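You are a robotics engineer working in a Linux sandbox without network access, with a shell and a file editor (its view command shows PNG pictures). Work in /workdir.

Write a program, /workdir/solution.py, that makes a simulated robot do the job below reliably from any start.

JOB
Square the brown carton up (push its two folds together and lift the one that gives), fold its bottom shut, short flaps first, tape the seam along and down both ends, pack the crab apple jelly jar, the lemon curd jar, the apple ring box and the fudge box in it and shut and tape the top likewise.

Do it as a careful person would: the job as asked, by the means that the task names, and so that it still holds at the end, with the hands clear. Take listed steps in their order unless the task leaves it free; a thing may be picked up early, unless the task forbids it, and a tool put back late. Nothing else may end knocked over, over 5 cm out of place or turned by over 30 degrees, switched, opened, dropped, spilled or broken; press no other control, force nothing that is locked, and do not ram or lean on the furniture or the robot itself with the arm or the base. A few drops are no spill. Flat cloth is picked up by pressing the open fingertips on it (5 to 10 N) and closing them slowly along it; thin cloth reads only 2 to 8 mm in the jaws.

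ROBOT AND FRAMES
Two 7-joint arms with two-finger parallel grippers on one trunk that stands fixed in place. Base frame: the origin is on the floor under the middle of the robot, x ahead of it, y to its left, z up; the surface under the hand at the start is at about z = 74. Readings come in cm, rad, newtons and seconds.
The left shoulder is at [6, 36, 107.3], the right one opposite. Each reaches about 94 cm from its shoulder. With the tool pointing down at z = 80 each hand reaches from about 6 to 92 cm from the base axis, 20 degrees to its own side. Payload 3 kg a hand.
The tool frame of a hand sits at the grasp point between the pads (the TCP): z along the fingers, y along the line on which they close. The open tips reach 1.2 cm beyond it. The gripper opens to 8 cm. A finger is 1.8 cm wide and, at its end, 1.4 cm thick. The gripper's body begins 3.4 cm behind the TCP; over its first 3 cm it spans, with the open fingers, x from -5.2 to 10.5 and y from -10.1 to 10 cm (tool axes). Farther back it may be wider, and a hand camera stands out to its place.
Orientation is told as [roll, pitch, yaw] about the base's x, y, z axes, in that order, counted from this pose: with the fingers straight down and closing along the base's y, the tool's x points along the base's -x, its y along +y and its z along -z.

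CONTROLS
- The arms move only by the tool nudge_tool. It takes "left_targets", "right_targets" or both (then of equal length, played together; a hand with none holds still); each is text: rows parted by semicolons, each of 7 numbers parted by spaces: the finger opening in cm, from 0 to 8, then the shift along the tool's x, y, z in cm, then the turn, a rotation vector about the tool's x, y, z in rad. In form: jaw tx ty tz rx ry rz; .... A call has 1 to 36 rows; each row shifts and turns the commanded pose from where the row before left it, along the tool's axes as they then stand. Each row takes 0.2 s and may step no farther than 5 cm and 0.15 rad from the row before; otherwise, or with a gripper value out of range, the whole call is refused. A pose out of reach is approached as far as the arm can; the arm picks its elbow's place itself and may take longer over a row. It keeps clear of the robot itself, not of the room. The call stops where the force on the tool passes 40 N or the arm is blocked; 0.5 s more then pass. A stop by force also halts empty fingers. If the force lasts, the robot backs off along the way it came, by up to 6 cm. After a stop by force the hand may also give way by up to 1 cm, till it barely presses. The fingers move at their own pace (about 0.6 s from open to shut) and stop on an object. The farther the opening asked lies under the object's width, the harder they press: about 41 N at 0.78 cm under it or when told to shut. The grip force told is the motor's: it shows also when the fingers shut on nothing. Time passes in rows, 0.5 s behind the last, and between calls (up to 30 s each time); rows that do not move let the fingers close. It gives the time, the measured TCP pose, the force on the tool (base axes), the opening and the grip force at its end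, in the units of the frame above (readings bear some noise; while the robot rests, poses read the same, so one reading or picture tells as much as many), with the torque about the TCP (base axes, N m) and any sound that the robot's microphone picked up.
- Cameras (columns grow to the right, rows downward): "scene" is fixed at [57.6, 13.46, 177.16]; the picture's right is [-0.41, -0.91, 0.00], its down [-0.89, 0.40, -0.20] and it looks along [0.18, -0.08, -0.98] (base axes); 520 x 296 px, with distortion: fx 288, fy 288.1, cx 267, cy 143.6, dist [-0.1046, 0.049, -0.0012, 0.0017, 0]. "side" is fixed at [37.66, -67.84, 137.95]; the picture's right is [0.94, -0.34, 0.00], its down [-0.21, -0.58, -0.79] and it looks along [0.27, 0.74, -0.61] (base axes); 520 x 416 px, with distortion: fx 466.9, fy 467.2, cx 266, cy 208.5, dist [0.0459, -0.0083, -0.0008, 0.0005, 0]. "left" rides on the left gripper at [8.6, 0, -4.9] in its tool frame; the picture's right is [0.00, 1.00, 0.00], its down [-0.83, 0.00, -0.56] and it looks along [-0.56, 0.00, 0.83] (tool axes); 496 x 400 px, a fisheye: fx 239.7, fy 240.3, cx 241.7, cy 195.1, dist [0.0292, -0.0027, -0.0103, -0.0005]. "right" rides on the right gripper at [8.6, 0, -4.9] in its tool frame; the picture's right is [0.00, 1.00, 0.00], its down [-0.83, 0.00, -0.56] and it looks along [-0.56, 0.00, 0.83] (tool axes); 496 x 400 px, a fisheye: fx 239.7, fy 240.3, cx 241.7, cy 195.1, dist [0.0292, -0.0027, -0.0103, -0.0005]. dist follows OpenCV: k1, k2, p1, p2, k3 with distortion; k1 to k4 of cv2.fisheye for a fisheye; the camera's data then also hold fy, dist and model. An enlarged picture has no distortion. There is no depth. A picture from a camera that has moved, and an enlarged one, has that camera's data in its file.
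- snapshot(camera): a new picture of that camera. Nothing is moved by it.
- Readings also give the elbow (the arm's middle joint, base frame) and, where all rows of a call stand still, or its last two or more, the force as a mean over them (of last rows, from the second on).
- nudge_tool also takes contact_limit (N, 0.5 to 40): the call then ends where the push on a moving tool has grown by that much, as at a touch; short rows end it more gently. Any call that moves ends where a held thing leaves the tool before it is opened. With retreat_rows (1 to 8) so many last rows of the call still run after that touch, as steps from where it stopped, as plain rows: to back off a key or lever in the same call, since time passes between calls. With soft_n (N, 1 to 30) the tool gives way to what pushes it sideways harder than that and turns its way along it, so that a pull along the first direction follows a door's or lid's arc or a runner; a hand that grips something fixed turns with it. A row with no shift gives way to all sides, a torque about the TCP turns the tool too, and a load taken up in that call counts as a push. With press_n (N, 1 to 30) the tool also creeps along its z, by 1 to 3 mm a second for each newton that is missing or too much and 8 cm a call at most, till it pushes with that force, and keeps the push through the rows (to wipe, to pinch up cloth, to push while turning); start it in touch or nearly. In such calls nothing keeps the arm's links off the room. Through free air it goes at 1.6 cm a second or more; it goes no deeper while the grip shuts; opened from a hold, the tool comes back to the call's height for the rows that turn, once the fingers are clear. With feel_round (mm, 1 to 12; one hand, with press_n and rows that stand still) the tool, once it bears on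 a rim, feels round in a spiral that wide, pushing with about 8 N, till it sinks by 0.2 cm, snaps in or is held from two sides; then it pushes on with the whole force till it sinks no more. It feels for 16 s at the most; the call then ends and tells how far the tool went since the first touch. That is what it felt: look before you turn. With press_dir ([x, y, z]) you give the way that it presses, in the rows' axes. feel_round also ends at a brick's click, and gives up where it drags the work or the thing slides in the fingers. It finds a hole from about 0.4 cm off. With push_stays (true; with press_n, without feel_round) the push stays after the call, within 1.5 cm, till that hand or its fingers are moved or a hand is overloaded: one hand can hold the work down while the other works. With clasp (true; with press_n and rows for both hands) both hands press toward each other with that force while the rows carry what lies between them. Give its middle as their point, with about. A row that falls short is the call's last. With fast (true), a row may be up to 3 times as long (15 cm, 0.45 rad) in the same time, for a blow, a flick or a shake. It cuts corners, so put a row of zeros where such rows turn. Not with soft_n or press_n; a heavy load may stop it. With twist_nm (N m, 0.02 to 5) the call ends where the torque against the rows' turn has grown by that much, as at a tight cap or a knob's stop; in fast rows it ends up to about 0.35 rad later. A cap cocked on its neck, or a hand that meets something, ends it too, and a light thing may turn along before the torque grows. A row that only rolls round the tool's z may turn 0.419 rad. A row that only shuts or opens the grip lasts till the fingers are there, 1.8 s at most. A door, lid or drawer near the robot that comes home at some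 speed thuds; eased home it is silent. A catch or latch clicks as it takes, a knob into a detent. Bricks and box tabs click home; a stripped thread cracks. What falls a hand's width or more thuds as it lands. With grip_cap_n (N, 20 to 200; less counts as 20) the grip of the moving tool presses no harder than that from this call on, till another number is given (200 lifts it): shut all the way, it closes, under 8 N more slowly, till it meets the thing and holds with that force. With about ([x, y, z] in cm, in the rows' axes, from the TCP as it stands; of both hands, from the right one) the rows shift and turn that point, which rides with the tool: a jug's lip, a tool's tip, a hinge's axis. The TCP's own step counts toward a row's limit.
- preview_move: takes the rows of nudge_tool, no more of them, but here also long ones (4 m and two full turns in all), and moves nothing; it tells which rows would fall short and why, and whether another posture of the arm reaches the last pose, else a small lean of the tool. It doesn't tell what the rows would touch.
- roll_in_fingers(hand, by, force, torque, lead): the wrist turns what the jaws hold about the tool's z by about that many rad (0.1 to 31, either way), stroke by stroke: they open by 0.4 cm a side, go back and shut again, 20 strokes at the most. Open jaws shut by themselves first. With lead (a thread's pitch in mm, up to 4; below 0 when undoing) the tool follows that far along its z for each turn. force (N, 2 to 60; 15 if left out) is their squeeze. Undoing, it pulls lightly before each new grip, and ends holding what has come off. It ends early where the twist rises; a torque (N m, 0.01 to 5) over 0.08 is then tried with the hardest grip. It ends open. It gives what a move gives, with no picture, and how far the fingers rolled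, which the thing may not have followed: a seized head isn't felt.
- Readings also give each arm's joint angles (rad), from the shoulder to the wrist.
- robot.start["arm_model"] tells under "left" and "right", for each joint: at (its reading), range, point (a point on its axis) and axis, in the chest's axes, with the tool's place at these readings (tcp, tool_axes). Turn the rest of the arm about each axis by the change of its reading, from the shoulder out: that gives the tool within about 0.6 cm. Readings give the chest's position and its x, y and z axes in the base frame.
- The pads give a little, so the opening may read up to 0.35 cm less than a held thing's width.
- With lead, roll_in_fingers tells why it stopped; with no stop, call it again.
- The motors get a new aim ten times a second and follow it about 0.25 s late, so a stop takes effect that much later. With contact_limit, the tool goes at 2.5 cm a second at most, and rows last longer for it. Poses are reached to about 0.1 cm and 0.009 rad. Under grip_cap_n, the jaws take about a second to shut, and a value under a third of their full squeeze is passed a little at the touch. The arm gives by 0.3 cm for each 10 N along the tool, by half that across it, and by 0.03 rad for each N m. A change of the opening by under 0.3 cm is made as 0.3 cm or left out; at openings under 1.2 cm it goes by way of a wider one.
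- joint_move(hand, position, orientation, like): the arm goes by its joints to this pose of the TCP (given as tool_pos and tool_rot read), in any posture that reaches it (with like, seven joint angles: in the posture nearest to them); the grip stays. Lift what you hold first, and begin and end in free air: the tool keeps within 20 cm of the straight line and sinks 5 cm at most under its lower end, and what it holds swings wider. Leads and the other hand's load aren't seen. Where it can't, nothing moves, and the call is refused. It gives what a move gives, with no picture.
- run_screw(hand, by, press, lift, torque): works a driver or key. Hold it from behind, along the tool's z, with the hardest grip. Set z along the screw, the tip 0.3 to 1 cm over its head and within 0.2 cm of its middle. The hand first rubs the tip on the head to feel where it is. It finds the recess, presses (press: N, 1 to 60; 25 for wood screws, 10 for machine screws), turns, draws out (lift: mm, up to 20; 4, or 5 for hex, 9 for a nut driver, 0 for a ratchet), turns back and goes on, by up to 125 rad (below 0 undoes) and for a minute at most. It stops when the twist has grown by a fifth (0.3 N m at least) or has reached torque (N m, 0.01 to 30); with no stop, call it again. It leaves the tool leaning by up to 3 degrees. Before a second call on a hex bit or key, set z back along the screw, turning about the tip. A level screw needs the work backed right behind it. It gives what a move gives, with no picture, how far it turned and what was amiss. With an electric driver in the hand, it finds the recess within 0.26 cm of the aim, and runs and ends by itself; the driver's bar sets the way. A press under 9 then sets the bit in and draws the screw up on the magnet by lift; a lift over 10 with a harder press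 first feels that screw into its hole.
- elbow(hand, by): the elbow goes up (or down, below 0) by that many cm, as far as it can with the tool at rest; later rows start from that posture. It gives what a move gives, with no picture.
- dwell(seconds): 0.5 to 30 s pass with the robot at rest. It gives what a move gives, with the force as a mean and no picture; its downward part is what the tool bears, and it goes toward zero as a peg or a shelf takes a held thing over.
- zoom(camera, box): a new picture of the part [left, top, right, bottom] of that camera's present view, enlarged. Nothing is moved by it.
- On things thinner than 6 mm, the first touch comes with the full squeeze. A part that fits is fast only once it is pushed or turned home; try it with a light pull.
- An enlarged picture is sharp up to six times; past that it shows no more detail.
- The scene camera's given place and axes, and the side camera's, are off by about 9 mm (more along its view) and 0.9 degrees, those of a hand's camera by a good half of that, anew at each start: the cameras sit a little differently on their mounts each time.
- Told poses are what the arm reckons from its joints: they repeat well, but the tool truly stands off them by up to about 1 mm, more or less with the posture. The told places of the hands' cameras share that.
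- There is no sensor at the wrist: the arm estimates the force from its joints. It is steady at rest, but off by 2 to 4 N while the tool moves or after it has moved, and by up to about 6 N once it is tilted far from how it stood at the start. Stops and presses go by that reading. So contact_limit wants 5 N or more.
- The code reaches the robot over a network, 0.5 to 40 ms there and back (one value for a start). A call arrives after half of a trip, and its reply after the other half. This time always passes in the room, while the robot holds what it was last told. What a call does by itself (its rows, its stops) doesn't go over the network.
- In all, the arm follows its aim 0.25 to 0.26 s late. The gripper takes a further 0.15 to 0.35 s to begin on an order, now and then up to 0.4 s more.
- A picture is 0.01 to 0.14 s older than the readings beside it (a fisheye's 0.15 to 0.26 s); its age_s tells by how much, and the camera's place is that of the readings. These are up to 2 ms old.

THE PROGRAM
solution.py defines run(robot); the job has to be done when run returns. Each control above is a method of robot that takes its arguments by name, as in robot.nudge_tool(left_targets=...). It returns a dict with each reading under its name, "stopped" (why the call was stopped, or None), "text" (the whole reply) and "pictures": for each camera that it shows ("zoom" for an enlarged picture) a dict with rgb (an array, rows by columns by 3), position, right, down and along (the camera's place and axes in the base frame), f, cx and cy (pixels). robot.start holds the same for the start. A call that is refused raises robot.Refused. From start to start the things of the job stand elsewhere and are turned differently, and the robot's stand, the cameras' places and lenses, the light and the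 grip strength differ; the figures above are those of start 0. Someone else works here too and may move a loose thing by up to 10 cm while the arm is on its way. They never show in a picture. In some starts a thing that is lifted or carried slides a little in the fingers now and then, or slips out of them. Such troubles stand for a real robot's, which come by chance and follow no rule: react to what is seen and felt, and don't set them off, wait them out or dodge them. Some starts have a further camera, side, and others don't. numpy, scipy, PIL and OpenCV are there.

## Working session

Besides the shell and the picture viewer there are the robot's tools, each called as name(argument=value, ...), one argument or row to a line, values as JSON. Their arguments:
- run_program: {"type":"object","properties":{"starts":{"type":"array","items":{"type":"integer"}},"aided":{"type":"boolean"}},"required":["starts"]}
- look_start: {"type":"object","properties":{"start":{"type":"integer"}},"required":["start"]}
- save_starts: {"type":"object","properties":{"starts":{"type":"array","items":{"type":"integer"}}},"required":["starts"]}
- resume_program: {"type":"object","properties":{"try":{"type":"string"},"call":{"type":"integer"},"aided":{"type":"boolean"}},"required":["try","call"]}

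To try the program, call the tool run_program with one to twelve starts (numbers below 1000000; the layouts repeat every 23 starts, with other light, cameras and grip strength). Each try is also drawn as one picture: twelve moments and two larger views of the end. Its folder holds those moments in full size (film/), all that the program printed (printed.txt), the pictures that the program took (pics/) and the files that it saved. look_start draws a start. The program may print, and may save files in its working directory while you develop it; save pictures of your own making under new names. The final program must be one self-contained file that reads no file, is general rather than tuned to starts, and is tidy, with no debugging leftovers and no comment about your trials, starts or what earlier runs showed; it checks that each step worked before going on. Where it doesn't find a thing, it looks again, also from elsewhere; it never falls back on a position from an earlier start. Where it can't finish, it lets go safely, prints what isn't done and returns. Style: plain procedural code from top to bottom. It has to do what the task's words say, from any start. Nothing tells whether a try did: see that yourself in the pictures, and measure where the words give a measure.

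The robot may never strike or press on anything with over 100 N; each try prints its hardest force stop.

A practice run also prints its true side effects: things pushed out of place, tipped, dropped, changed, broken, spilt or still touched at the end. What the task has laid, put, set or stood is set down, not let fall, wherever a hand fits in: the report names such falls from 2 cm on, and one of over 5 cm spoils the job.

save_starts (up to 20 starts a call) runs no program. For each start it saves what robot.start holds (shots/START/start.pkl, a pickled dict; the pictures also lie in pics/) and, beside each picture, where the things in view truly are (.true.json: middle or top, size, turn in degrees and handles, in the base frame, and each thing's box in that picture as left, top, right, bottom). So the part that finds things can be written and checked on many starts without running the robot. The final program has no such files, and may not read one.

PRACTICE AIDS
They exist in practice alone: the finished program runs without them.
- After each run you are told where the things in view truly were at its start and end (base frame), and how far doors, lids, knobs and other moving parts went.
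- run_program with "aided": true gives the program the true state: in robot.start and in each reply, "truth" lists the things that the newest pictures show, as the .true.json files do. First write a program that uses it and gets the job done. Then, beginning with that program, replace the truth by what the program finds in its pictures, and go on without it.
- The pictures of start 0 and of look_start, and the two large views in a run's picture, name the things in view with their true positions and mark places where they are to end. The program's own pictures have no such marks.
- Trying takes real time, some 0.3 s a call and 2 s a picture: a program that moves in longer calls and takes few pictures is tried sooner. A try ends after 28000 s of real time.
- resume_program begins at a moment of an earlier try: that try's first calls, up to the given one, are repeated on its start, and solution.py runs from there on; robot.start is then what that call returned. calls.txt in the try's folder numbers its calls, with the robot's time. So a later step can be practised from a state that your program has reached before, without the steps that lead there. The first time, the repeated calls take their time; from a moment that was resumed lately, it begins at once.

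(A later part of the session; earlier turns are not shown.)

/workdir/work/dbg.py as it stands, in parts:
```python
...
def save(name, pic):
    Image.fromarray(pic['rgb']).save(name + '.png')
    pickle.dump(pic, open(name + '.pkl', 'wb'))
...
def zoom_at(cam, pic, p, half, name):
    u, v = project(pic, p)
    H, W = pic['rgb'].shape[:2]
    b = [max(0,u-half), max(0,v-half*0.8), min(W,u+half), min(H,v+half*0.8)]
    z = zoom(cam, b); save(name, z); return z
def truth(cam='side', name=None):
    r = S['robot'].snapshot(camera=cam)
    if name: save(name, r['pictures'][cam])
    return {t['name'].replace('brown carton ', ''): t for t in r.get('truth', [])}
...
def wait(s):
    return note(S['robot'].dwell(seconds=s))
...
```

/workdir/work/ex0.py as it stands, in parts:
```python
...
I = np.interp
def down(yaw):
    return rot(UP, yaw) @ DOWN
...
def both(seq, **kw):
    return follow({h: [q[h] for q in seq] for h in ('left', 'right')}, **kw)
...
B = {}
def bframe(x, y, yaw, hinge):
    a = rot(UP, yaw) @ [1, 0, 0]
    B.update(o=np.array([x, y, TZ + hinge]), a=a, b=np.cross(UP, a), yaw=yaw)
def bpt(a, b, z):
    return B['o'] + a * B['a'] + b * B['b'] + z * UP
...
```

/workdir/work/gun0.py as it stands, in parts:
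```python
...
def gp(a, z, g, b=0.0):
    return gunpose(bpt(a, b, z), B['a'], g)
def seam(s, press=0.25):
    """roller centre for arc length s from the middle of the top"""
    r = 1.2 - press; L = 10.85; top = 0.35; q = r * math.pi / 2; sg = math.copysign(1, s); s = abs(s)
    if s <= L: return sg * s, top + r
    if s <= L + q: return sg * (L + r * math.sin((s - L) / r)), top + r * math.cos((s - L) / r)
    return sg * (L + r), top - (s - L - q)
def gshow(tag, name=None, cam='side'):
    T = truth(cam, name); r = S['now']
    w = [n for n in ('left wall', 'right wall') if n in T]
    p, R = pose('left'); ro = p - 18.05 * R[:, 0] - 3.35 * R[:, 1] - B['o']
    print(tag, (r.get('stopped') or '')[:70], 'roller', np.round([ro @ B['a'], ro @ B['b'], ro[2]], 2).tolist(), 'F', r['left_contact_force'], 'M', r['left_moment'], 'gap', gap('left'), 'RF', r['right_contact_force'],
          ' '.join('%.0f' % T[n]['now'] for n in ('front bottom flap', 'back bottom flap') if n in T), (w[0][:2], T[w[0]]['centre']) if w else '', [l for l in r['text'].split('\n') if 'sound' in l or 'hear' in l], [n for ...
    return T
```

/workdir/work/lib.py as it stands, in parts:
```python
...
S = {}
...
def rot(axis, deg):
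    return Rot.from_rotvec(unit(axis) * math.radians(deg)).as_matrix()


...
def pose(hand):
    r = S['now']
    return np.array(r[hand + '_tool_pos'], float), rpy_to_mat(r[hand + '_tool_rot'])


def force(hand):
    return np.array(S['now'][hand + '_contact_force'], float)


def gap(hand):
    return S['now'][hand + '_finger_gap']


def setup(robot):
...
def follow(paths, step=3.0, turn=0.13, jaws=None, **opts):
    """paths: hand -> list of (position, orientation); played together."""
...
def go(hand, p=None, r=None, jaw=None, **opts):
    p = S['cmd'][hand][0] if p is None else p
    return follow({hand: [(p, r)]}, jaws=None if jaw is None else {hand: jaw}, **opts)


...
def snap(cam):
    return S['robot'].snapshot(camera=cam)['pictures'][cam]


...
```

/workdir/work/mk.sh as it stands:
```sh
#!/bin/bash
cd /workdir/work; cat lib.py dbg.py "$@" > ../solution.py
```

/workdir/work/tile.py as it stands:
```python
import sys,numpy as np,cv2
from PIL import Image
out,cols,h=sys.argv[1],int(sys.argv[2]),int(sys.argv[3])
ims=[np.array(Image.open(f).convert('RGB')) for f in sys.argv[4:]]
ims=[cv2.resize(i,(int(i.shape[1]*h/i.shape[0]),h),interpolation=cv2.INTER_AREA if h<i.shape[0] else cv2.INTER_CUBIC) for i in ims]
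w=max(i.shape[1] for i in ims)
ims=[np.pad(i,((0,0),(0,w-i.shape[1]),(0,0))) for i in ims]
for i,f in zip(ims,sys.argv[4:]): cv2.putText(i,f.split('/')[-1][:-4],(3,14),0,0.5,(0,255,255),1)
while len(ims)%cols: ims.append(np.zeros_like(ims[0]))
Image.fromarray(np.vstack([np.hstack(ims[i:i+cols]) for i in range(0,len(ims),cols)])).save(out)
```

resume_program(
  try="037_start42",
  call=148,
  aided=true,
)

```text
start 42: the program ran to its end; ended at 351 s after 16 calls; force stops 0; side effects: parcel gun is still touched; picture: runs/038_start42/film.png
truly, at the start (base frame, cm): brown carton middle [73.0, 7.5, 74.2], turned -90.0 degrees; crab apple jelly jar middle [56.5, 19.7, 77.1], turned 68.0 degrees; brown carton inside top [68.8, 7.5, 81.8], turned -90.0 degrees; lemon curd jar middle [60.6, -26.9, 77.1], turned -67.0 degrees; apple ring box middle [79.4, 26.6, 77.0], turned -119.0 degrees; fudge box middle [72.1, -30.3, 76.0], turned -144.0 degrees; brown carton right bottom flap middle [64.8, -10.5, 74.4], turned to -0.0 degrees (shut 90.0, open 0.0); brown carton right wall middle [73.0, -10.6, 74.4], turned to 2.0 degrees (shut 90.0, open 0.0); brown carton back bottom flap middle [64.4, -7.5, 75.1], turned to 0.0 degrees (shut 90.0, open 0.0); brown carton back wall middle [73.0, -7.5, 75.1], turned to 178.0 degrees (shut 90.0, open 0.0); brown carton right top flap middle [81.2, -10.5, 74.4], turned to -0.0 degrees (shut 90.0, open 0.0); brown carton back top flap middle [81.6, -7.5, 75.1], turned to 0.0 degrees (shut 90.0, open 0.0); brown carton left bottom flap middle [64.8, 10.5, 74.8], turned to 0.0 degrees (shut 90.0, open 0.0); brown carton front bottom flap middle [64.4, 7.5, 74.2], turned to 0.0 degrees (shut 90.0,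 open 0.0); brown carton left wall middle [73.0, 10.5, 74.8], turned to 2.0 degrees (shut 90.0, open 0.0); brown carton front top flap middle [81.6, 7.5, 74.2], turned to 0.0 degrees (shut 90.0, open 0.0)
truly, at the end (base frame, cm): brown carton middle [65.9, -7.6, 86.4], turned 0.0 degrees; crab apple jelly jar middle [59.9, 55.1, 77.1], turned 68.0 degrees; brown carton inside top [65.9, 0.1, 90.6], turned 0.0 degrees; lemon curd jar middle [58.0, -56.0, 77.1], turned -67.0 degrees; apple ring box middle [71.9, 55.1, 77.0], turned -180.0 degrees; fudge box middle [67.9, -56.0, 76.0], turned -180.0 degrees; red tape gun middle [39.7, -1.3, 94.7], turned -26.0 degrees; brown carton right bottom flap middle [73.1, 0.3, 90.9], turned to 88.7 degrees (shut 90.0, open 0.0); brown carton front bottom flap middle [65.9, -4.7, 93.8], turned to 47.9 degrees (shut 90.0, open 0.0); brown carton back bottom flap middle [66.6, 4.9, 93.7], turned to 49.2 degrees (shut 90.0, open 0.0); brown carton right wall middle [76.9, 0.1, 86.4], turned to 87.4 degrees (shut 90.0, open 0.0); brown carton left bottom flap middle [59.4, -0.1, 90.9], turned to 88.7 degrees (shut 90.0, open 0.0); brown carton back wall middle [66.6, 7.8, 86.4], turned to 92.6 degrees (shut 90.0, open 0.0); brown carton left wall middle [55.6, 0.1, 86.4], turned to 87.4 degrees (shut 90.0, open 0.0); brown carton right top flap middle [76.9, 0.1, 78.2], turned to -0.0 degrees (shut 90.0, open 0.0); brown carton front top flap middle [65.9, -7.5, 77.8], turned to 1.6 degrees (shut 90.0, open 0.0)
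truly, parts that move: brown carton right bottom flap turns from 90 (shut) to 0 (open) degrees: -0 at the start, -0 to 89.6 on the way, 88.7 at the end; brown carton right wall turns from 90 (shut) to 0 (open) degrees: 2 at the start, 2 to 87.5 on the way, 87.4 at the end; brown carton back bottom flap turns from 90 (shut) to 0 (open) degrees: 0 at the start, -0.1 to 84.6 on the way, 49.2 at the end; brown carton back wall turns from 90 (shut) to 0 (open) degrees: 178 at the start, 92.5 to 178 on the way, 92.6 at the end; brown carton right top flap turns from 90 (shut) to 0 (open) degrees: -0 at the start, -0 to -0 on the way, -0 at the end; brown carton back top flap turns from 90 (shut) to 0 (open) degrees: 0 at the start, -1.5 to 8.3 on the way, 1.7 at the end; brown carton left bottom flap turns from 90 (shut) to 0 (open) degrees: 0 at the start, 0 to 89.7 on the way, 88.7 at the end; brown carton front bottom flap turns from 90 (shut) to 0 (open) degrees: 0 at the start, 0 to 82.6 on the way, 47.9 at the end
SHORT ['right hand out of reach, approached as far as the arm can: row 11 (row 11: the arm is stretched; short by 0.4 cm and 0.017 rad)']
SHORT ['right hand out of reach, approached as far as the arm can: row 1 (row 1: the arm is stretched; short by 1.1 cm and 0.052 rad)']
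SHORT ['right hand out of reach, approached as far as the arm can: row 6 (row 6: the arm is stretched; short by 0.5 cm and 0.017 rad)']
held  roller [-18.06, 19.97, 6.0] F [-1.0, -1.9, -4.6] M [0.05, -0.26, -0.03] gap 2.21 RF [1.0, -2.5, -0.5] 48 49 ('le', [55.6, 0.1, 86.4]) [] []
near  roller [-12.78, 0.08, -3.16] F [-1.4, -1.9, -2.2] M [0.12, -0.22, 0.02] gap 2.21 RF [1.5, -1.9, -0.4] 48 49 ('le', [55.6, 0.1, 86.4]) [] []
```

```bash
cd /workdir/work; tail -1 ../runs/038_start42/calls.txt; cat > e16.py <<'E'
def holder(a, z, lean=15):
    M = rot(B['b'], lean) @ down(B['yaw'] + 180)
    return bpt(a, 0, z) - M @ [0.88, 0, 1.2], M
def run(robot):
    setup(robot)
    bframe(66.25, 0.1, 0, 17.2)
    go('right', *holder(8.5, 8, 0), jaw=5)
    go('right', *holder(8.5, 5.5, 0), step=1.5)
    go('right', *holder(8.5, 0.2, 0), step=0.5)
    gshow('held', 'held')
    for pr in (-0.2, 0.05, 0.25):
        go('left', *gp(*seam(-17, pr), -45), step=0.2)
        gshow('press %.2f' % pr)
    for s in (-16, -14, -12.5):
        go('left', *gp(*seam(s, 0.25), -45), step=0.4)
        gshow('s %.1f' % s, 's%d' % -s)
    follow({'left': [gp(*seam(s, 0.3), I(s, [-12.5, -10], [-45, -35])) for s in np.arange(-12.25, -9.9, 0.25)]}, step=0.4)
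    gshow('corner', 'corner')
    for s in (-7, -3):
        go('left', *gp(*seam(s, 0.35), -25), step=0.4)
        gshow('s %.1f' % s, 's%d' % -s)
    pic = snap('side'); zoom_at('side', pic, bpt(-8, 0, 0), 70, 'z')
E
./mk.sh ex0.py gun0.py e16.py
```

```text
164 351.0 s snapshot
```

resume_program(
  try="038_start42",
  call=164,
  aided=true,
)

```text
start 42: the program ran to its end; ended at 373 s after 24 calls; force stops 0; side effects: preserves carton back bottom is still touched; preserves carton front bottom is still touched; parcel gun is still touched; picture: runs/039_start42/film.png
truly, at the start (base frame, cm): brown carton middle [73.0, 7.5, 74.2], turned -90.0 degrees; crab apple jelly jar middle [56.5, 19.7, 77.1], turned 68.0 degrees; brown carton inside top [68.8, 7.5, 81.8], turned -90.0 degrees; lemon curd jar middle [60.6, -26.9, 77.1], turned -67.0 degrees; apple ring box middle [79.4, 26.6, 77.0], turned -119.0 degrees; fudge box middle [72.1, -30.3, 76.0], turned -144.0 degrees; brown carton right bottom flap middle [64.8, -10.5, 74.4], turned to -0.0 degrees (shut 90.0, open 0.0); brown carton right wall middle [73.0, -10.6, 74.4], turned to 2.0 degrees (shut 90.0, open 0.0); brown carton back bottom flap middle [64.4, -7.5, 75.1], turned to 0.0 degrees (shut 90.0, open 0.0); brown carton back wall middle [73.0, -7.5, 75.1], turned to 178.0 degrees (shut 90.0, open 0.0); brown carton right top flap middle [81.2, -10.5, 74.4], turned to -0.0 degrees (shut 90.0, open 0.0); brown carton back top flap middle [81.6, -7.5, 75.1], turned to 0.0 degrees (shut 90.0, open 0.0); brown carton left bottom flap middle [64.8, 10.5, 74.8], turned to 0.0 degrees (shut 90.0, open 0.0); brown carton front bottom flap middle [64.4, 7.5, 74.2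], turned to 0.0 degrees (shut 90.0, open 0.0); brown carton left wall middle [73.0, 10.5, 74.8], turned to 2.0 degrees (shut 90.0, open 0.0); brown carton front top flap middle [81.6, 7.5, 74.2], turned to 0.0 degrees (shut 90.0, open 0.0)
truly, at the end (base frame, cm): brown carton middle [65.9, -7.6, 86.4], turned 0.0 degrees; crab apple jelly jar middle [59.9, 55.1, 77.1], turned 68.0 degrees; brown carton inside top [65.9, 0.1, 90.6], turned 0.0 degrees; lemon curd jar middle [58.0, -56.0, 77.1], turned -67.0 degrees; apple ring box middle [71.9, 55.1, 77.0], turned -180.0 degrees; fudge box middle [67.9, -56.0, 76.0], turned -180.0 degrees; brown carton right bottom flap middle [73.1, 0.2, 90.9], turned to 89.6 degrees (shut 90.0, open 0.0); red tape gun middle [48.1, -1.3, 103.2], turned -38.0 degrees; brown carton right wall middle [76.9, 0.1, 86.4], turned to 87.4 degrees (shut 90.0, open 0.0); brown carton back bottom flap middle [66.6, 4.0, 91.6], turned to 84.0 degrees (shut 90.0, open 0.0); brown carton front bottom flap middle [65.9, -3.8, 91.6], turned to 84.6 degrees (shut 90.0, open 0.0); brown carton back wall middle [66.6, 7.8, 86.4], turned to 92.6 degrees (shut 90.0, open 0.0); brown carton left bottom flap middle [59.4, -0.1, 90.9], turned to 89.6 degrees (shut 90.0, open 0.0); brown carton right top flap middle [76.9, 0.1, 78.2], turned to -0.0 degrees (shut 90.0, open 0.0); brown carton back top flap middle [66.6, 7.7, 77.8], turned to 1.5 degrees (shut 90.0, open 0.0); brown carton front top flap middle [65.9, -7.5, 77.8], turned to 1.7 degrees (shut 90.0, open 0.0)
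truly, parts that move: brown carton right bottom flap turns from 90 (shut) to 0 (open) degrees: -0 at the start, -0 to 89.6 on the way, 89.6 at the end; brown carton right wall turns from 90 (shut) to 0 (open) degrees: 2 at the start, 2 to 87.4 on the way, 87.4 at the end; brown carton back bottom flap turns from 90 (shut) to 0 (open) degrees: 0 at the start, 0 to 84 on the way, 84 at the end; brown carton back wall turns from 90 (shut) to 0 (open) degrees: 178 at the start, 92.6 to 178 on the way, 92.6 at the end; brown carton right top flap turns from 90 (shut) to 0 (open) degrees: -0 at the start, -0 to -0 on the way, -0 at the end; brown carton back top flap turns from 90 (shut) to 0 (open) degrees: 0 at the start, 0 to 1.7 on the way, 1.5 at the end; brown carton left bottom flap turns from 90 (shut) to 0 (open) degrees: 0 at the start, 0 to 89.6 on the way, 89.6 at the end; brown carton front bottom flap turns from 90 (shut) to 0 (open) degrees: 0 at the start, 0 to 84.6 on the way, 84.6 at the end
held  roller [-12.84, -0.0, -3.11] F [-1.1, -1.8, -2.3] M [0.14, -0.25, 0.01] gap 2.21 RF [-0.3, -0.5, 8.4] 84 83 ('le', [55.6, 0.1, 86.4]) [] []
press -0.20  roller [-12.26, 0.05, -3.49] F [-2.1, -1.6, -2.4] M [0.14, -0.17, 0.11] gap 2.21 RF [0.3, -0.3, 8.2] 84 83 ('le', [55.6, 0.1, 86.4]) [] []
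press 0.05  roller [-12.03, 0.11, -3.88] F [-2.0, -1.3, -1.9] M [0.21, -0.17, 0.26] gap 2.21 RF [0.0, -0.8, 8.0] 84 83 ('le', [55.6, 0.1, 86.4]) [] []
press 0.25  roller [-11.86, 0.04, -4.26] F [-2.5, -1.1, -0.9] M [0.33, -0.06, 0.11] gap 2.21 RF [-0.1, -0.7, 8.1] 84 83 ('le', [55.6, 0.1, 86.4]) [] []
s -16.0  roller [-11.85, 0.12, -3.2] F [-1.0, -1.1, -4.0] M [0.09, -0.2, -0.07] gap 2.21 RF [0.1, -0.7, 8.1] 84 83 ('le', [55.6, 0.1, 86.4]) [] []
s -14.0  roller [-11.85, 0.08, -1.2] F [-1.7, -2.4, -4.2] M [0.02, -0.25, 0.05] gap 2.21 RF [0.1, -0.8, 8.0] 84 83 ('le', [55.6, 0.1, 86.4]) [] []
s -12.5  roller [-11.79, 0.07, 0.32] F [-0.5, -3.1, -4.6] M [0.04, -0.27, -0.11] gap 2.21 RF [0.2, -0.4, 7.9] 84 83 ('le', [55.6, 0.1, 86.4]) [] []
corner  roller [-10.02, 0.15, 1.39] F [-0.4, -3.3, -4.0] M [0.04, -0.3, 0.0] gap 2.21 RF [-0.3, -0.3, 7.8] 84 84 ('le', [55.6, 0.1, 86.4]) [] []
SHORT ['left hand out of reach, approached as far as the arm can: row 15 (row 15: the arm would meet the other arm; short by 0.4 cm and 0.017 rad)']
s -7.0  roller [-7.29, 0.13, 1.29] F [-1.9, -3.3, -3.4] M [0.14, -0.14, 0.03] gap 2.21 RF [-0.2, 0.0, 6.5] 85 84 ('le', [55.6, 0.1, 86.4]) [] []
SHORT ['left hand out of reach, approached as far as the arm can: row 1 (row 1: the arm would meet the other arm; short by 0.4 cm and 0.0 rad)']
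s -3.0  roller [-7.3, 0.12, 1.3] F [-1.9, -3.1, -3.3] M [0.15, -0.14, 0.02] gap 2.21 RF [0.0, -0.2, 6.7] 85 84 ('le', [55.6, 0.1, 86.4]) [] []
```

```bash
cd /workdir/runs/039_start42; python3 ../../work/tile.py ../../work/t.png 3 420 held.png s14.png corner.png s3.png z.png ../038_start42/near_l.png
```

```text
(no output)
```

View /workdir/work/t.png

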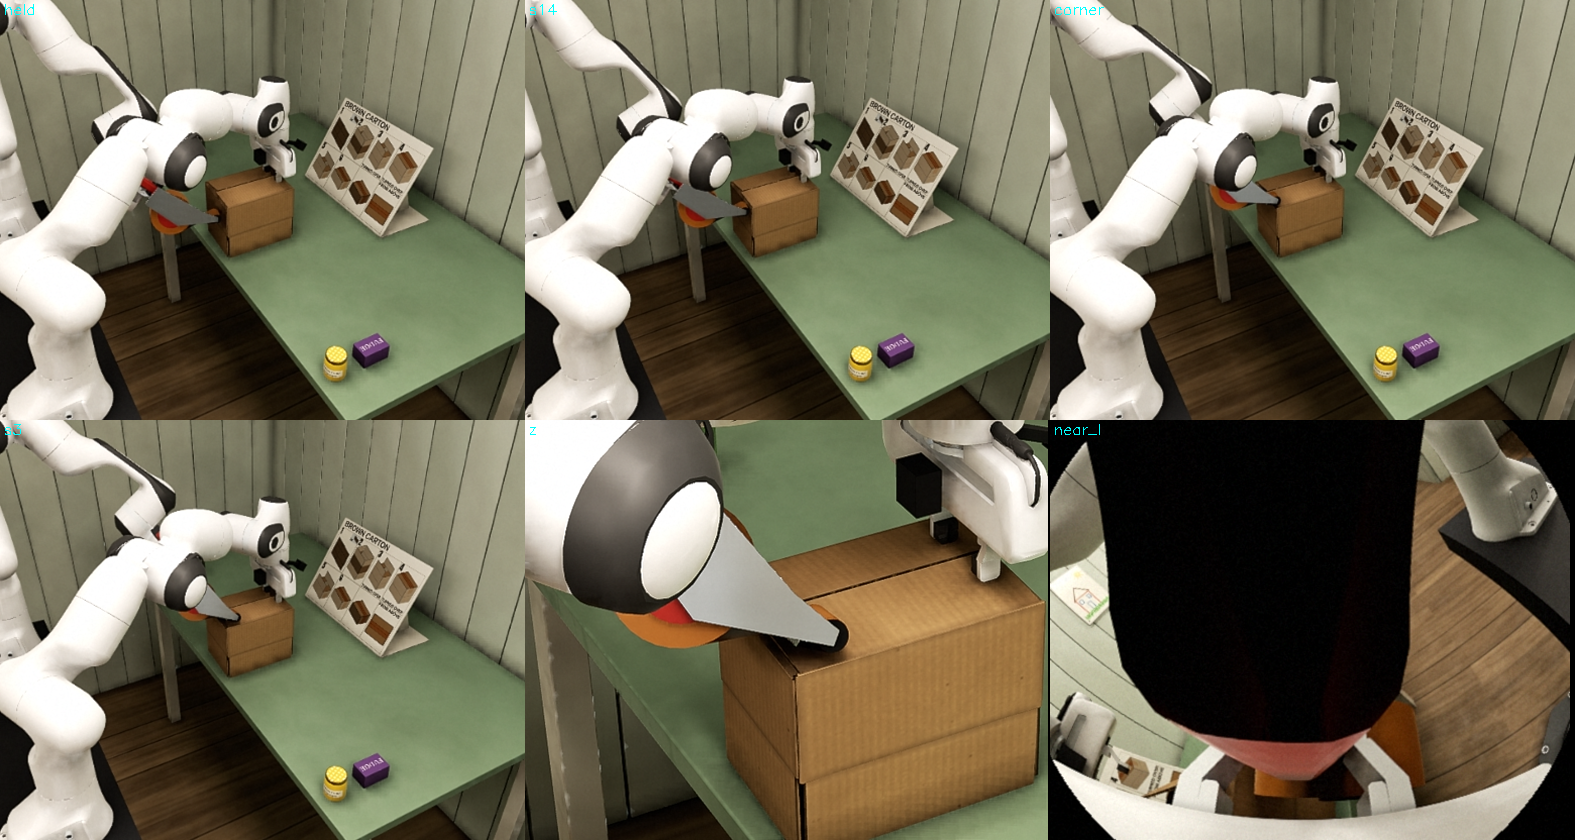

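```bash
cd /workdir/work
cat > e17.py <<'E'
def run(robot):
    setup(robot)
    both([{h: S['cmd'][h] for h in ('left', 'right')}], jaws={'left': 0, 'right': 0}); wait(1)
    a = S['now']['left_grip_force'], S['now']['right_grip_force']
    go('left', jaw=2); go('left', jaw=0, grip_cap_n=200); wait(1)
    print('GRIP', a, S['now']['left_grip_force'])
E
./mk.sh ex0.py e17.py
```

```text
(no output)
```

run_program(
  starts=[0,1,2,3,19,42],
)

```text
start 0: the program ran to its end; ended at 7 s after 5 calls; force stops 0; side effects: none; picture: runs/040_start0/film.png
truly, at the start (base frame, cm): crab apple jelly jar middle [55.9, 22.4, 77.1], turned -130.0 degrees; brown carton inside top [68.8, 12.5, 81.8], turned -90.0 degrees; lemon curd jar middle [70.3, -16.9, 77.1], turned 107.0 degrees; apple ring box middle [77.2, 29.0, 77.0], turned 180.0 degrees; fudge box middle [67.6, -27.2, 76.0], turned -27.0 degrees; brown carton right bottom flap middle [64.8, -5.5, 74.4], turned to -0.0 degrees (shut 90.0, open 0.0); brown carton back bottom flap middle [64.4, -2.5, 75.1], turned to 0.0 degrees (shut 90.0, open 0.0); brown carton left bottom flap middle [64.8, 15.5, 74.8], turned to 0.0 degrees (shut 90.0, open 0.0); brown carton front bottom flap middle [64.4, 12.5, 74.2], turned to 0.0 degrees (shut 90.0, open 0.0); brown carton back wall middle [73.0, -2.5, 75.1], turned to 178.0 degrees (shut 90.0, open 0.0); brown carton left wall middle [73.0, 15.5, 74.8], turned to 2.0 degrees (shut 90.0, open 0.0); brown carton right top flap middle [81.2, -5.5, 74.4], turned to -0.0 degrees (shut 90.0, open 0.0); brown carton back top flap middle [81.6, -2.5, 75.1], turned to 0.0 degrees (shut 90.0, open 0.0); red tape gun middle [72.9, 43.8, 76.9], turned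 0.0 degrees; brown carton left top flap middle [81.2, 15.5, 74.8], turned to 0.0 degrees (shut 90.0, open 0.0); brown carton front top flap middle [81.6, 12.5, 74.2], turned to 0.0 degrees (shut 90.0, open 0.0)
truly, at the end (base frame, cm): crab apple jelly jar middle [55.9, 22.4, 77.1], turned -130.0 degrees; brown carton inside top [68.8, 12.5, 81.8], turned -90.0 degrees; lemon curd jar middle [70.3, -16.9, 77.1], turned 107.0 degrees; apple ring box middle [77.2, 29.0, 77.0], turned 180.0 degrees; fudge box middle [67.6, -27.2, 76.0], turned -27.0 degrees; brown carton right bottom flap middle [64.8, -5.5, 74.4], turned to -0.0 degrees (shut 90.0, open 0.0); brown carton back bottom flap middle [64.4, -2.5, 75.1], turned to 0.0 degrees (shut 90.0, open 0.0); brown carton left bottom flap middle [64.8, 15.5, 74.8], turned to 0.0 degrees (shut 90.0, open 0.0); brown carton front bottom flap middle [64.4, 12.5, 74.2], turned to 0.0 degrees (shut 90.0, open 0.0); brown carton back wall middle [73.0, -2.5, 75.1], turned to 178.0 degrees (shut 90.0, open 0.0); brown carton left wall middle [73.0, 15.5, 74.8], turned to 2.0 degrees (shut 90.0, open 0.0); brown carton right top flap middle [81.2, -5.5, 74.4], turned to -0.0 degrees (shut 90.0, open 0.0); brown carton back top flap middle [81.6, -2.5, 75.1], turned to 0.0 degrees (shut 90.0, open 0.0); red tape gun middle [72.9, 43.8, 76.9], turned 0.0 degrees; brown carton left top flap middle [81.2, 15.5, 74.8], turned to 0.0 degrees (shut 90.0, open 0.0); brown carton front top flap middle [81.6, 12.5, 74.2], turned to 0.0 degrees (shut 90.0, open 0.0)
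truly, parts that move: brown carton right bottom flap turns from 90 (shut) to 0 (open) degrees: -0 at the start, -0 to -0 on the way, -0 at the end; brown carton back bottom flap turns from 90 (shut) to 0 (open) degrees: 0 at the start, 0 to 0 on the way, 0 at the end; brown carton left bottom flap turns from 90 (shut) to 0 (open) degrees: 0 at the start, 0 to 0 on the way, 0 at the end; brown carton front bottom flap turns from 90 (shut) to 0 (open) degrees: 0 at the start, 0 to 0 on the way, 0 at the end; brown carton back wall turns from 90 (shut) to 0 (open) degrees: 178 at the start, 178 to 178 on the way, 178 at the end; brown carton left wall turns from 90 (shut) to 0 (open) degrees: 2 at the start, 2 to 2 on the way, 2 at the end; brown carton right top flap turns from 90 (shut) to 0 (open) degrees: -0 at the start, -0 to -0 on the way, -0 at the end; brown carton back top flap turns from 90 (shut) to 0 (open) degrees: 0 at the start, 0 to 0 on the way, 0 at the end
GRIP (32.1, 32.0) 31.5

start 1: the program ran to its end; ended at 7 s after 5 calls; force stops 0; side effects: none; picture: runs/040_start1/film.png
truly, at the start (base frame, cm): brown carton middle [70.0, 3.7, 74.2], turned -77.0 degrees; crab apple jelly jar middle [73.1, 24.5, 77.1], turned -38.0 degrees; brown carton inside top [65.9, 2.7, 81.8], turned -77.0 degrees; lemon curd jar middle [84.3, -23.4, 77.1], turned 99.0 degrees; apple ring box middle [90.6, 13.6, 77.0], turned -57.0 degrees; fudge box middle [76.0, -29.7, 76.0], turned -94.0 degrees; brown carton back bottom flap middle [65.0, -12.9, 75.1], turned to 0.0 degrees (shut 90.0, open 0.0); brown carton left bottom flap middle [61.2, 4.7, 74.8], turned to 0.0 degrees (shut 90.0, open 0.0); brown carton left wall middle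 [69.3, 6.6, 74.8], turned to 2.0 degrees (shut 90.0, open 0.0); brown carton front bottom flap middle [61.6, 1.7, 74.2], turned to 0.0 degrees (shut 90.0, open 0.0); brown carton back wall middle [73.4, -10.9, 75.1], turned to 178.0 degrees (shut 90.0, open 0.0); brown carton left top flap middle [77.3, 8.5, 74.8], turned to 0.0 degrees (shut 90.0, open 0.0); brown carton front top flap middle [78.4, 5.7, 74.2], turned to 0.0 degrees (shut 90.0, open 0.0); brown carton back top flap middle [81.8, -8.9, 75.1], turned to 0.0 degrees (shut 90.0, open 0.0); red tape gun middle [84.6, 40.8, 76.9], turned 5.0 degrees
truly, at the end (base frame, cm): brown carton middle [70.0, 3.7, 74.2], turned -77.0 degrees; crab apple jelly jar middle [73.1, 24.5, 77.1], turned -38.0 degrees; brown carton inside top [65.9, 2.7, 81.8], turned -77.0 degrees; lemon curd jar middle [84.3, -23.4, 77.1], turned 99.0 degrees; apple ring box middle [90.6, 13.6, 77.0], turned -57.0 degrees; fudge box middle [76.0, -29.7, 76.0], turned -94.0 degrees; brown carton back bottom flap middle [65.0, -12.9, 75.1], turned to 0.0 degrees (shut 90.0, open 0.0); brown carton left bottom flap middle [61.2, 4.7, 74.8], turned to 0.0 degrees (shut 90.0, open 0.0); brown carton left wall middle [69.3, 6.6, 74.8], turned to 2.0 degrees (shut 90.0, open 0.0); brown carton front bottom flap middle [61.6, 1.7, 74.2], turned to 0.0 degrees (shut 90.0, open 0.0); brown carton back wall middle [73.4, -10.9, 75.1], turned to 178.0 degrees (shut 90.0, open 0.0); brown carton left top flap middle [77.3, 8.5, 74.8], turned to 0.0 degrees (shut 90.0, open 0.0); brown carton front top flap middle [78.4, 5.7, 74.2], turned to 0.0 degrees (shut 90.0, open 0.0); brown carton back top flap middle [81.8, -8.9, 75.1], turned to 0.0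 degrees (shut 90.0, open 0.0); red tape gun middle [84.6, 40.8, 76.9], turned 5.0 degrees
truly, parts that move: brown carton back bottom flap turns from 90 (shut) to 0 (open) degrees: 0 at the start, 0 to 0 on the way, 0 at the end; brown carton left bottom flap turns from 90 (shut) to 0 (open) degrees: 0 at the start, 0 to 0 on the way, 0 at the end; brown carton left wall turns from 90 (shut) to 0 (open) degrees: 2 at the start, 2 to 2 on the way, 2 at the end; brown carton front bottom flap turns from 90 (shut) to 0 (open) degrees: 0 at the start, 0 to 0 on the way, 0 at the end; brown carton back wall turns from 90 (shut) to 0 (open) degrees: 178 at the start, 178 to 178 on the way, 178 at the end; brown carton left top flap turns from 90 (shut) to 0 (open) degrees: 0 at the start, 0 to 0 on the way, 0 at the end; brown carton front top flap turns from 90 (shut) to 0 (open) degrees: 0 at the start, 0 to 0 on the way, 0 at the end; brown carton back top flap turns from 90 (shut) to 0 (open) degrees: 0 at the start, 0 to 0 on the way, 0 at the end
GRIP (19.6, 19.4) 19.7

start 2: the program ran to its end; ended at 7 s after 5 calls; force stops 0; side effects: none; picture: runs/040_start2/film.png
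truly, at the start (base frame, cm): brown carton middle [68.2, 1.3, 74.2], turned -89.0 degrees; crab apple jelly jar middle [66.5, 19.1, 77.1], turned 17.0 degrees; brown carton inside top [64.0, 1.2, 81.8], turned -89.0 degrees; lemon curd jar middle [60.1, -30.5, 77.1], turned 2.0 degrees; apple ring box middle [80.1, 22.2, 77.0], turned 148.0 degrees; fudge box middle [68.5, -36.3, 76.0], turned -151.0 degrees; brown carton left bottom flap middle [59.9, 4.2, 74.8], turned to 0.0 degrees (shut 90.0, open 0.0); brown carton front bottom flap middle [59.6, 1.1, 74.2], turned to 0.0 degrees (shut 90.0, open 0.0); brown carton left wall middle [68.1, 4.3, 74.8], turned to 2.0 degrees (shut 90.0, open 0.0); brown carton back bottom flap middle [59.8, -13.9, 75.1], turned to 0.0 degrees (shut 90.0, open 0.0); brown carton left top flap middle [76.4, 4.4, 74.8], turned to 0.0 degrees (shut 90.0, open 0.0); brown carton back wall middle [68.4, -13.7, 75.1], turned to 178.0 degrees (shut 90.0, open 0.0); brown carton front top flap middle [76.8, 1.4, 74.2], turned to 0.0 degrees (shut 90.0, open 0.0); red tape gun middle [72.2, 37.7, 76.9], turned -1.0 degrees; brown carton back top flap middle [77.0, -13.6, 75.1], turned to 0.0 degrees (shut 90.0, open 0.0)
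truly, at the end (base frame, cm): brown carton middle [68.2, 1.3, 74.2], turned -89.0 degrees; crab apple jelly jar middle [66.5, 19.1, 77.1], turned 17.0 degrees; brown carton inside top [64.0, 1.2, 81.8], turned -89.0 degrees; lemon curd jar middle [60.1, -30.5, 77.1], turned 2.0 degrees; apple ring box middle [80.1, 22.2, 77.0], turned 148.0 degrees; fudge box middle [68.5, -36.3, 76.0], turned -151.0 degrees; brown carton left bottom flap middle [59.9, 4.2, 74.8], turned to 0.0 degrees (shut 90.0, open 0.0); brown carton front bottom flap middle [59.6, 1.1, 74.2], turned to 0.0 degrees (shut 90.0, open 0.0); brown carton left wall middle [68.1, 4.3, 74.8], turned to 2.0 degrees (shut 90.0, open 0.0); brown carton back bottom flap middle [59.8, -13.9, 75.1], turned to 0.0 degrees (shut 90.0, open 0.0); brown carton left top flap middle [76.4, 4.4, 74.8], turned to 0.0 degrees (shut 90.0, open 0.0); brown carton back wall middle [68.4, -13.7, 75.1], turned to 178.0 degrees (shut 90.0, open 0.0); brown carton front top flap middle [76.8, 1.4, 74.2], turned to 0.0 degrees (shut 90.0, open 0.0); red tape gun middle [72.2, 37.7, 76.9], turned -1.0 degrees; brown carton back top flap middle [77.0, -13.6, 75.1], turned to 0.0 degrees (shut 90.0, open 0.0)
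truly, parts that move: brown carton left bottom flap turns from 90 (shut) to 0 (open) degrees: 0 at the start, 0 to 0 on the way, 0 at the end; brown carton front bottom flap turns from 90 (shut) to 0 (open) degrees: 0 at the start, 0 to 0 on the way, 0 at the end; brown carton left wall turns from 90 (shut) to 0 (open) degrees: 2 at the start, 2 to 2 on the way, 2 at the end; brown carton back bottom flap turns from 90 (shut) to 0 (open) degrees: 0 at the start, 0 to 0 on the way, 0 at the end; brown carton left top flap turns from 90 (shut) to 0 (open) degrees: 0 at the start, 0 to 0 on the way, 0 at the end; brown carton back wall turns from 90 (shut) to 0 (open) degrees: 178 at the start, 178 to 178 on the way, 178 at the end; brown carton front top flap turns from 90 (shut) to 0 (open) degrees: 0 at the start, 0 to 0 on the way, 0 at the end; brown carton back top flap turns from 90 (shut) to 0 (open) degrees: 0 at the start, 0 to 0 on the way, 0 at the end
GRIP (18.8, 18.9) 18.7

start 3: the program ran to its end; ended at 7 s after 5 calls; force stops 0; side effects: none; picture: runs/040_start3/film.png
truly, at the start (base frame, cm): brown carton middle [69.4, 0.6, 74.2], turned -80.0 degrees; crab apple jelly jar middle [64.4, 20.7, 77.1], turned -54.0 degrees; brown carton inside top [65.2, -0.1, 81.8], turned -80.0 degrees; lemon curd jar middle [57.2, -19.0, 77.1], turned -113.0 degrees; apple ring box middle [90.8, 7.8, 77.0], turned -140.0 degrees; fudge box middle [77.3, -34.1, 76.0], turned 75.0 degrees; brown carton back bottom flap middle [63.3, -15.6, 75.1], turned to 0.0 degrees (shut 90.0, open 0.0); brown carton back wall middle [71.8, -14.2, 75.1], turned to 178.0 degrees (shut 90.0, open 0.0); brown carton right wall middle [72.3, -17.2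, 74.4], turned to 2.0 degrees (shut 90.0, open 0.0); brown carton front bottom flap middle [60.8, -0.8, 74.2], turned to 0.0 degrees (shut 90.0, open 0.0); brown carton left bottom flap middle [60.7, 2.2, 74.8], turned to 0.0 degrees (shut 90.0, open 0.0); brown carton left wall middle [68.9, 3.6, 74.8], turned to 2.0 degrees (shut 90.0, open 0.0); red tape gun middle [76.1, 36.6, 76.9], turned -2.0 degrees; brown carton left top flap middle [77.0, 4.9, 74.8], turned to 0.0 degrees (shut 90.0, open 0.0); brown carton right top flap middle [80.5, -15.8, 74.4], turned to -0.0 degrees (shut 90.0, open 0.0); brown carton back top flap middle [80.4, -12.8, 75.1], turned to 0.0 degrees (shut 90.0, open 0.0)
truly, at the end (base frame, cm): brown carton middle [69.4, 0.6, 74.2], turned -80.0 degrees; crab apple jelly jar middle [64.4, 20.7, 77.1], turned -54.0 degrees; brown carton inside top [65.2, -0.1, 81.8], turned -80.0 degrees; lemon curd jar middle [57.2, -19.0, 77.1], turned -113.0 degrees; apple ring box middle [90.8, 7.8, 77.0], turned -140.0 degrees; fudge box middle [77.3, -34.1, 76.0], turned 75.0 degrees; brown carton back bottom flap middle [63.3, -15.6, 75.1], turned to 0.0 degrees (shut 90.0, open 0.0); brown carton back wall middle [71.8, -14.2, 75.1], turned to 178.0 degrees (shut 90.0, open 0.0); brown carton right wall middle [72.3, -17.2, 74.4], turned to 2.0 degrees (shut 90.0, open 0.0); brown carton front bottom flap middle [60.8, -0.8, 74.2], turned to 0.0 degrees (shut 90.0, open 0.0); brown carton left bottom flap middle [60.7, 2.2, 74.8], turned to 0.0 degrees (shut 90.0, open 0.0); brown carton left wall middle [68.9, 3.6, 74.8], turned to 2.0 degrees (shut 90.0, open 0.0); red tape gun middle [76.1, 36.6, 76.9], turned -2.0 degrees; brown carton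 left top flap middle [77.0, 4.9, 74.8], turned to 0.0 degrees (shut 90.0, open 0.0); brown carton right top flap middle [80.5, -15.8, 74.4], turned to -0.0 degrees (shut 90.0, open 0.0); brown carton back top flap middle [80.4, -12.8, 75.1], turned to 0.0 degrees (shut 90.0, open 0.0)
truly, parts that move: brown carton back bottom flap turns from 90 (shut) to 0 (open) degrees: 0 at the start, 0 to 0 on the way, 0 at the end; brown carton back wall turns from 90 (shut) to 0 (open) degrees: 178 at the start, 178 to 178 on the way, 178 at the end; brown carton right wall turns from 90 (shut) to 0 (open) degrees: 2 at the start, 2 to 2 on the way, 2 at the end; brown carton front bottom flap turns from 90 (shut) to 0 (open) degrees: 0 at the start, 0 to 0 on the way, 0 at the end; brown carton left bottom flap turns from 90 (shut) to 0 (open) degrees: 0 at the start, 0 to 0 on the way, 0 at the end; brown carton left wall turns from 90 (shut) to 0 (open) degrees: 2 at the start, 2 to 2 on the way, 2 at the end; brown carton left top flap turns from 90 (shut) to 0 (open) degrees: 0 at the start, 0 to 0 on the way, 0 at the end; brown carton right top flap turns from 90 (shut) to 0 (open) degrees: -0 at the start, -0 to -0 on the way, -0 at the end
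GRIP (18.8, 18.9) 18.9

start 19: the program ran to its end; ended at 7 s after 5 calls; force stops 0; side effects: none; picture: runs/040_start19/film.png
truly, at the start (base frame, cm): brown carton middle [73.0, 7.5, 74.2], turned -90.0 degrees; crab apple jelly jar middle [56.5, 19.7, 77.1], turned 68.0 degrees; brown carton inside top [68.8, 7.5, 81.8], turned -90.0 degrees; lemon curd jar middle [60.6, -26.9, 77.1], turned -67.0 degrees; apple ring box middle [79.4, 26.6, 77.0], turned -119.0 degrees; fudge box middle [72.1, -30.3, 76.0], turned -144.0 degrees; brown carton left bottom flap middle [64.8, 10.5, 74.8], turned to 0.0 degrees (shut 90.0, open 0.0); brown carton back bottom flap middle [64.4, -7.5, 75.1], turned to 0.0 degrees (shut 90.0, open 0.0); red tape gun middle [72.9, 38.8, 76.9], turned 0.0 degrees; brown carton front bottom flap middle [64.4, 7.5, 74.2], turned to 0.0 degrees (shut 90.0, open 0.0); brown carton left wall middle [73.0, 10.5, 74.8], turned to 2.0 degrees (shut 90.0, open 0.0); brown carton back wall middle [73.0, -7.5, 75.1], turned to 178.0 degrees (shut 90.0, open 0.0); brown carton left top flap middle [81.2, 10.5, 74.8], turned to 0.0 degrees (shut 90.0, open 0.0); brown carton back top flap middle [81.6, -7.5, 75.1], turned to 0.0 degrees (shut 90.0, open 0.0); brown carton front top flap middle [81.6, 7.5, 74.2], turned to 0.0 degrees (shut 90.0, open 0.0)
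truly, at the end (base frame, cm): brown carton middle [73.0, 7.5, 74.2], turned -90.0 degrees; crab apple jelly jar middle [56.5, 19.7, 77.1], turned 68.0 degrees; brown carton inside top [68.8, 7.5, 81.8], turned -90.0 degrees; lemon curd jar middle [60.6, -26.9, 77.1], turned -67.0 degrees; apple ring box middle [79.4, 26.6, 77.0], turned -119.0 degrees; fudge box middle [72.1, -30.3, 76.0], turned -144.0 degrees; brown carton left bottom flap middle [64.8, 10.5, 74.8], turned to 0.0 degrees (shut 90.0, open 0.0); brown carton back bottom flap middle [64.4, -7.5, 75.1], turned to 0.0 degrees (shut 90.0, open 0.0); red tape gun middle [72.9, 38.8, 76.9], turned 0.0 degrees; brown carton front bottom flap middle [64.4, 7.5, 74.2], turned to 0.0 degrees (shut 90.0, open 0.0); brown carton left wall middle [73.0, 10.5, 74.8], turned to 2.0 degrees (shut 90.0, open 0.0); brown carton back wall middle [73.0, -7.5, 75.1], turned to 178.0 degrees (shut 90.0, open 0.0); brown carton left top flap middle [81.2, 10.5, 74.8], turned to 0.0 degrees (shut 90.0, open 0.0); brown carton back top flap middle [81.6, -7.5, 75.1], turned to 0.0 degrees (shut 90.0, open 0.0); brown carton front top flap middle [81.6, 7.5, 74.2], turned to 0.0 degrees (shut 90.0, open 0.0)
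truly, parts that move: brown carton left bottom flap turns from 90 (shut) to 0 (open) degrees: 0 at the start, 0 to 0 on the way, 0 at the end; brown carton back bottom flap turns from 90 (shut) to 0 (open) degrees: 0 at the start, 0 to 0 on the way, 0 at the end; brown carton front bottom flap turns from 90 (shut) to 0 (open) degrees: 0 at the start, 0 to 0 on the way, 0 at the end; brown carton left wall turns from 90 (shut) to 0 (open) degrees: 2 at the start, 2 to 2 on the way, 2 at the end; brown carton back wall turns from 90 (shut) to 0 (open) degrees: 178 at the start, 178 to 178 on the way, 178 at the end; brown carton left top flap turns from 90 (shut) to 0 (open) degrees: 0 at the start, 0 to 0 on the way, 0 at the end; brown carton back top flap turns from 90 (shut) to 0 (open) degrees: 0 at the start, 0 to 0 on the way, 0 at the end; brown carton front top flap turns from 90 (shut) to 0 (open) degrees: 0 at the start, 0 to 0 on the way, 0 at the end
GRIP (18.5, 15.1) 18.4

start 42: the program ran to its end; ended at 7 s after 5 calls; force stops 0; side effects: none; picture: runs/040_start42/film.png
truly, at the start (base frame, cm): brown carton middle [73.0, 7.5, 74.2], turned -90.0 degrees; crab apple jelly jar middle [56.5, 19.7, 77.1], turned 68.0 degrees; brown carton inside top [68.8, 7.5, 81.8], turned -90.0 degrees; lemon curd jar middle [60.6, -26.9, 77.1], turned -67.0 degrees; apple ring box middle [79.4, 26.6, 77.0], turned -119.0 degrees; fudge box middle [72.1, -30.3, 76.0], turned -144.0 degrees; brown carton right bottom flap middle [64.8, -10.5, 74.4], turned to -0.0 degrees (shut 90.0, open 0.0); brown carton right wall middle [73.0, -10.6, 74.4], turned to 2.0 degrees (shut 90.0, open 0.0); brown carton back bottom flap middle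 [64.4, -7.5, 75.1], turned to 0.0 degrees (shut 90.0, open 0.0); brown carton back wall middle [73.0, -7.5, 75.1], turned to 178.0 degrees (shut 90.0, open 0.0); brown carton right top flap middle [81.2, -10.5, 74.4], turned to -0.0 degrees (shut 90.0, open 0.0); brown carton back top flap middle [81.6, -7.5, 75.1], turned to 0.0 degrees (shut 90.0, open 0.0); brown carton left bottom flap middle [64.8, 10.5, 74.8], turned to 0.0 degrees (shut 90.0, open 0.0); brown carton front bottom flap middle [64.4, 7.5, 74.2], turned to 0.0 degrees (shut 90.0, open 0.0); brown carton left wall middle [73.0, 10.5, 74.8], turned to 2.0 degrees (shut 90.0, open 0.0); brown carton front top flap middle [81.6, 7.5, 74.2], turned to 0.0 degrees (shut 90.0, open 0.0)
truly, at the end (base frame, cm): brown carton middle [73.0, 7.5, 74.2], turned -90.0 degrees; crab apple jelly jar middle [56.5, 19.7, 77.1], turned 68.0 degrees; brown carton inside top [68.8, 7.5, 81.8], turned -90.0 degrees; lemon curd jar middle [60.6, -26.9, 77.1], turned -67.0 degrees; apple ring box middle [79.4, 26.6, 77.0], turned -119.0 degrees; fudge box middle [72.1, -30.3, 76.0], turned -144.0 degrees; brown carton right bottom flap middle [64.8, -10.5, 74.4], turned to -0.0 degrees (shut 90.0, open 0.0); brown carton right wall middle [73.0, -10.6, 74.4], turned to 2.0 degrees (shut 90.0, open 0.0); brown carton back bottom flap middle [64.4, -7.5, 75.1], turned to 0.0 degrees (shut 90.0, open 0.0); brown carton back wall middle [73.0, -7.5, 75.1], turned to 178.0 degrees (shut 90.0, open 0.0); brown carton right top flap middle [81.2, -10.5, 74.4], turned to -0.0 degrees (shut 90.0, open 0.0); brown carton back top flap middle [81.6, -7.5, 75.1], turned to 0.0 degrees (shut 90.0, open 0.0); brown carton left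 bottom flap middle [64.8, 10.5, 74.8], turned to 0.0 degrees (shut 90.0, open 0.0); brown carton front bottom flap middle [64.4, 7.5, 74.2], turned to 0.0 degrees (shut 90.0, open 0.0); brown carton left wall middle [73.0, 10.5, 74.8], turned to 2.0 degrees (shut 90.0, open 0.0); brown carton front top flap middle [81.6, 7.5, 74.2], turned to 0.0 degrees (shut 90.0, open 0.0)
truly, parts that move: brown carton right bottom flap turns from 90 (shut) to 0 (open) degrees: -0 at the start, -0 to -0 on the way, -0 at the end; brown carton right wall turns from 90 (shut) to 0 (open) degrees: 2 at the start, 2 to 2 on the way, 2 at the end; brown carton back bottom flap turns from 90 (shut) to 0 (open) degrees: 0 at the start, 0 to 0 on the way, 0 at the end; brown carton back wall turns from 90 (shut) to 0 (open) degrees: 178 at the start, 178 to 178 on the way, 178 at the end; brown carton right top flap turns from 90 (shut) to 0 (open) degrees: -0 at the start, -0 to -0 on the way, -0 at the end; brown carton back top flap turns from 90 (shut) to 0 (open) degrees: 0 at the start, 0 to 0 on the way, 0 at the end; brown carton left bottom flap turns from 90 (shut) to 0 (open) degrees: 0 at the start, 0 to 0 on the way, 0 at the end; brown carton front bottom flap turns from 90 (shut) to 0 (open) degrees: 0 at the start, 0 to 0 on the way, 0 at the end
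GRIP (19.4, 20.8) 21.7
```

```bash
cd /workdir/work
cat >> gun0.py <<'E'
def gunstate(tag, cam='side'):
    T = truth(cam); p, R = pose('left')
    if 'red tape gun' not in T: T = truth('scene')
    if 'red tape gun' not in T: T = truth('left')
    g = T['red tape gun']
    print(tag, 'H', np.round(R.T @ (np.array(g['handles'][0]) - p), 2).tolist(), 'C', np.round(R.T @ (np.array(g['centre']) - p), 2).tolist(), 'z', S['now']['left_tool_pos'][2], 'F', S['now']['left_contact_force'], 'M', S['now']['left_moment'], gap('left'), S['now']['left_grip_force'])
E
cat > e18.py <<'E'
def run(robot):
    setup(robot)
    bframe(66.25, 0.1, 0, 17.2)
    go('left', [68.5, 37.1, 100], down(-180), jaw=4, grip_cap_n=200)
    go('left', [68.5, 37.1, 85])
    go('left', [68.5, 37.1, 76.6], step=1.5)
    for z in (76.2, 75.9, 75.7, 75.5, 75.35, 75.2):
        go('left', [68.5, 37.1, z], step=0.2)
        print(z, S['now']['left_tool_pos'], S['now']['left_contact_force'], S['now']['left_moment'])
        if force('left')[2] > 6: break
    pic = snap('left'); save('deep', pic)
    go('left', jaw=0); wait(0.5)
    gunstate('shut')
    go('left', [68.5, 37.1, 80], step=0.6)
    gunstate('up')
    go('left', [55, 35, 104])
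    gunstate('up2')
    save('up_l', snap('left'))
    pic = snap('side'); zoom_at('side', pic, [58, 35, 104], 50, 'z')
    pic = snap('scene'); save('scene', pic)
    print(S['now']['left_joint angles'])
E
./mk.sh ex0.py gun0.py e18.py
```

```text
(no output)
```

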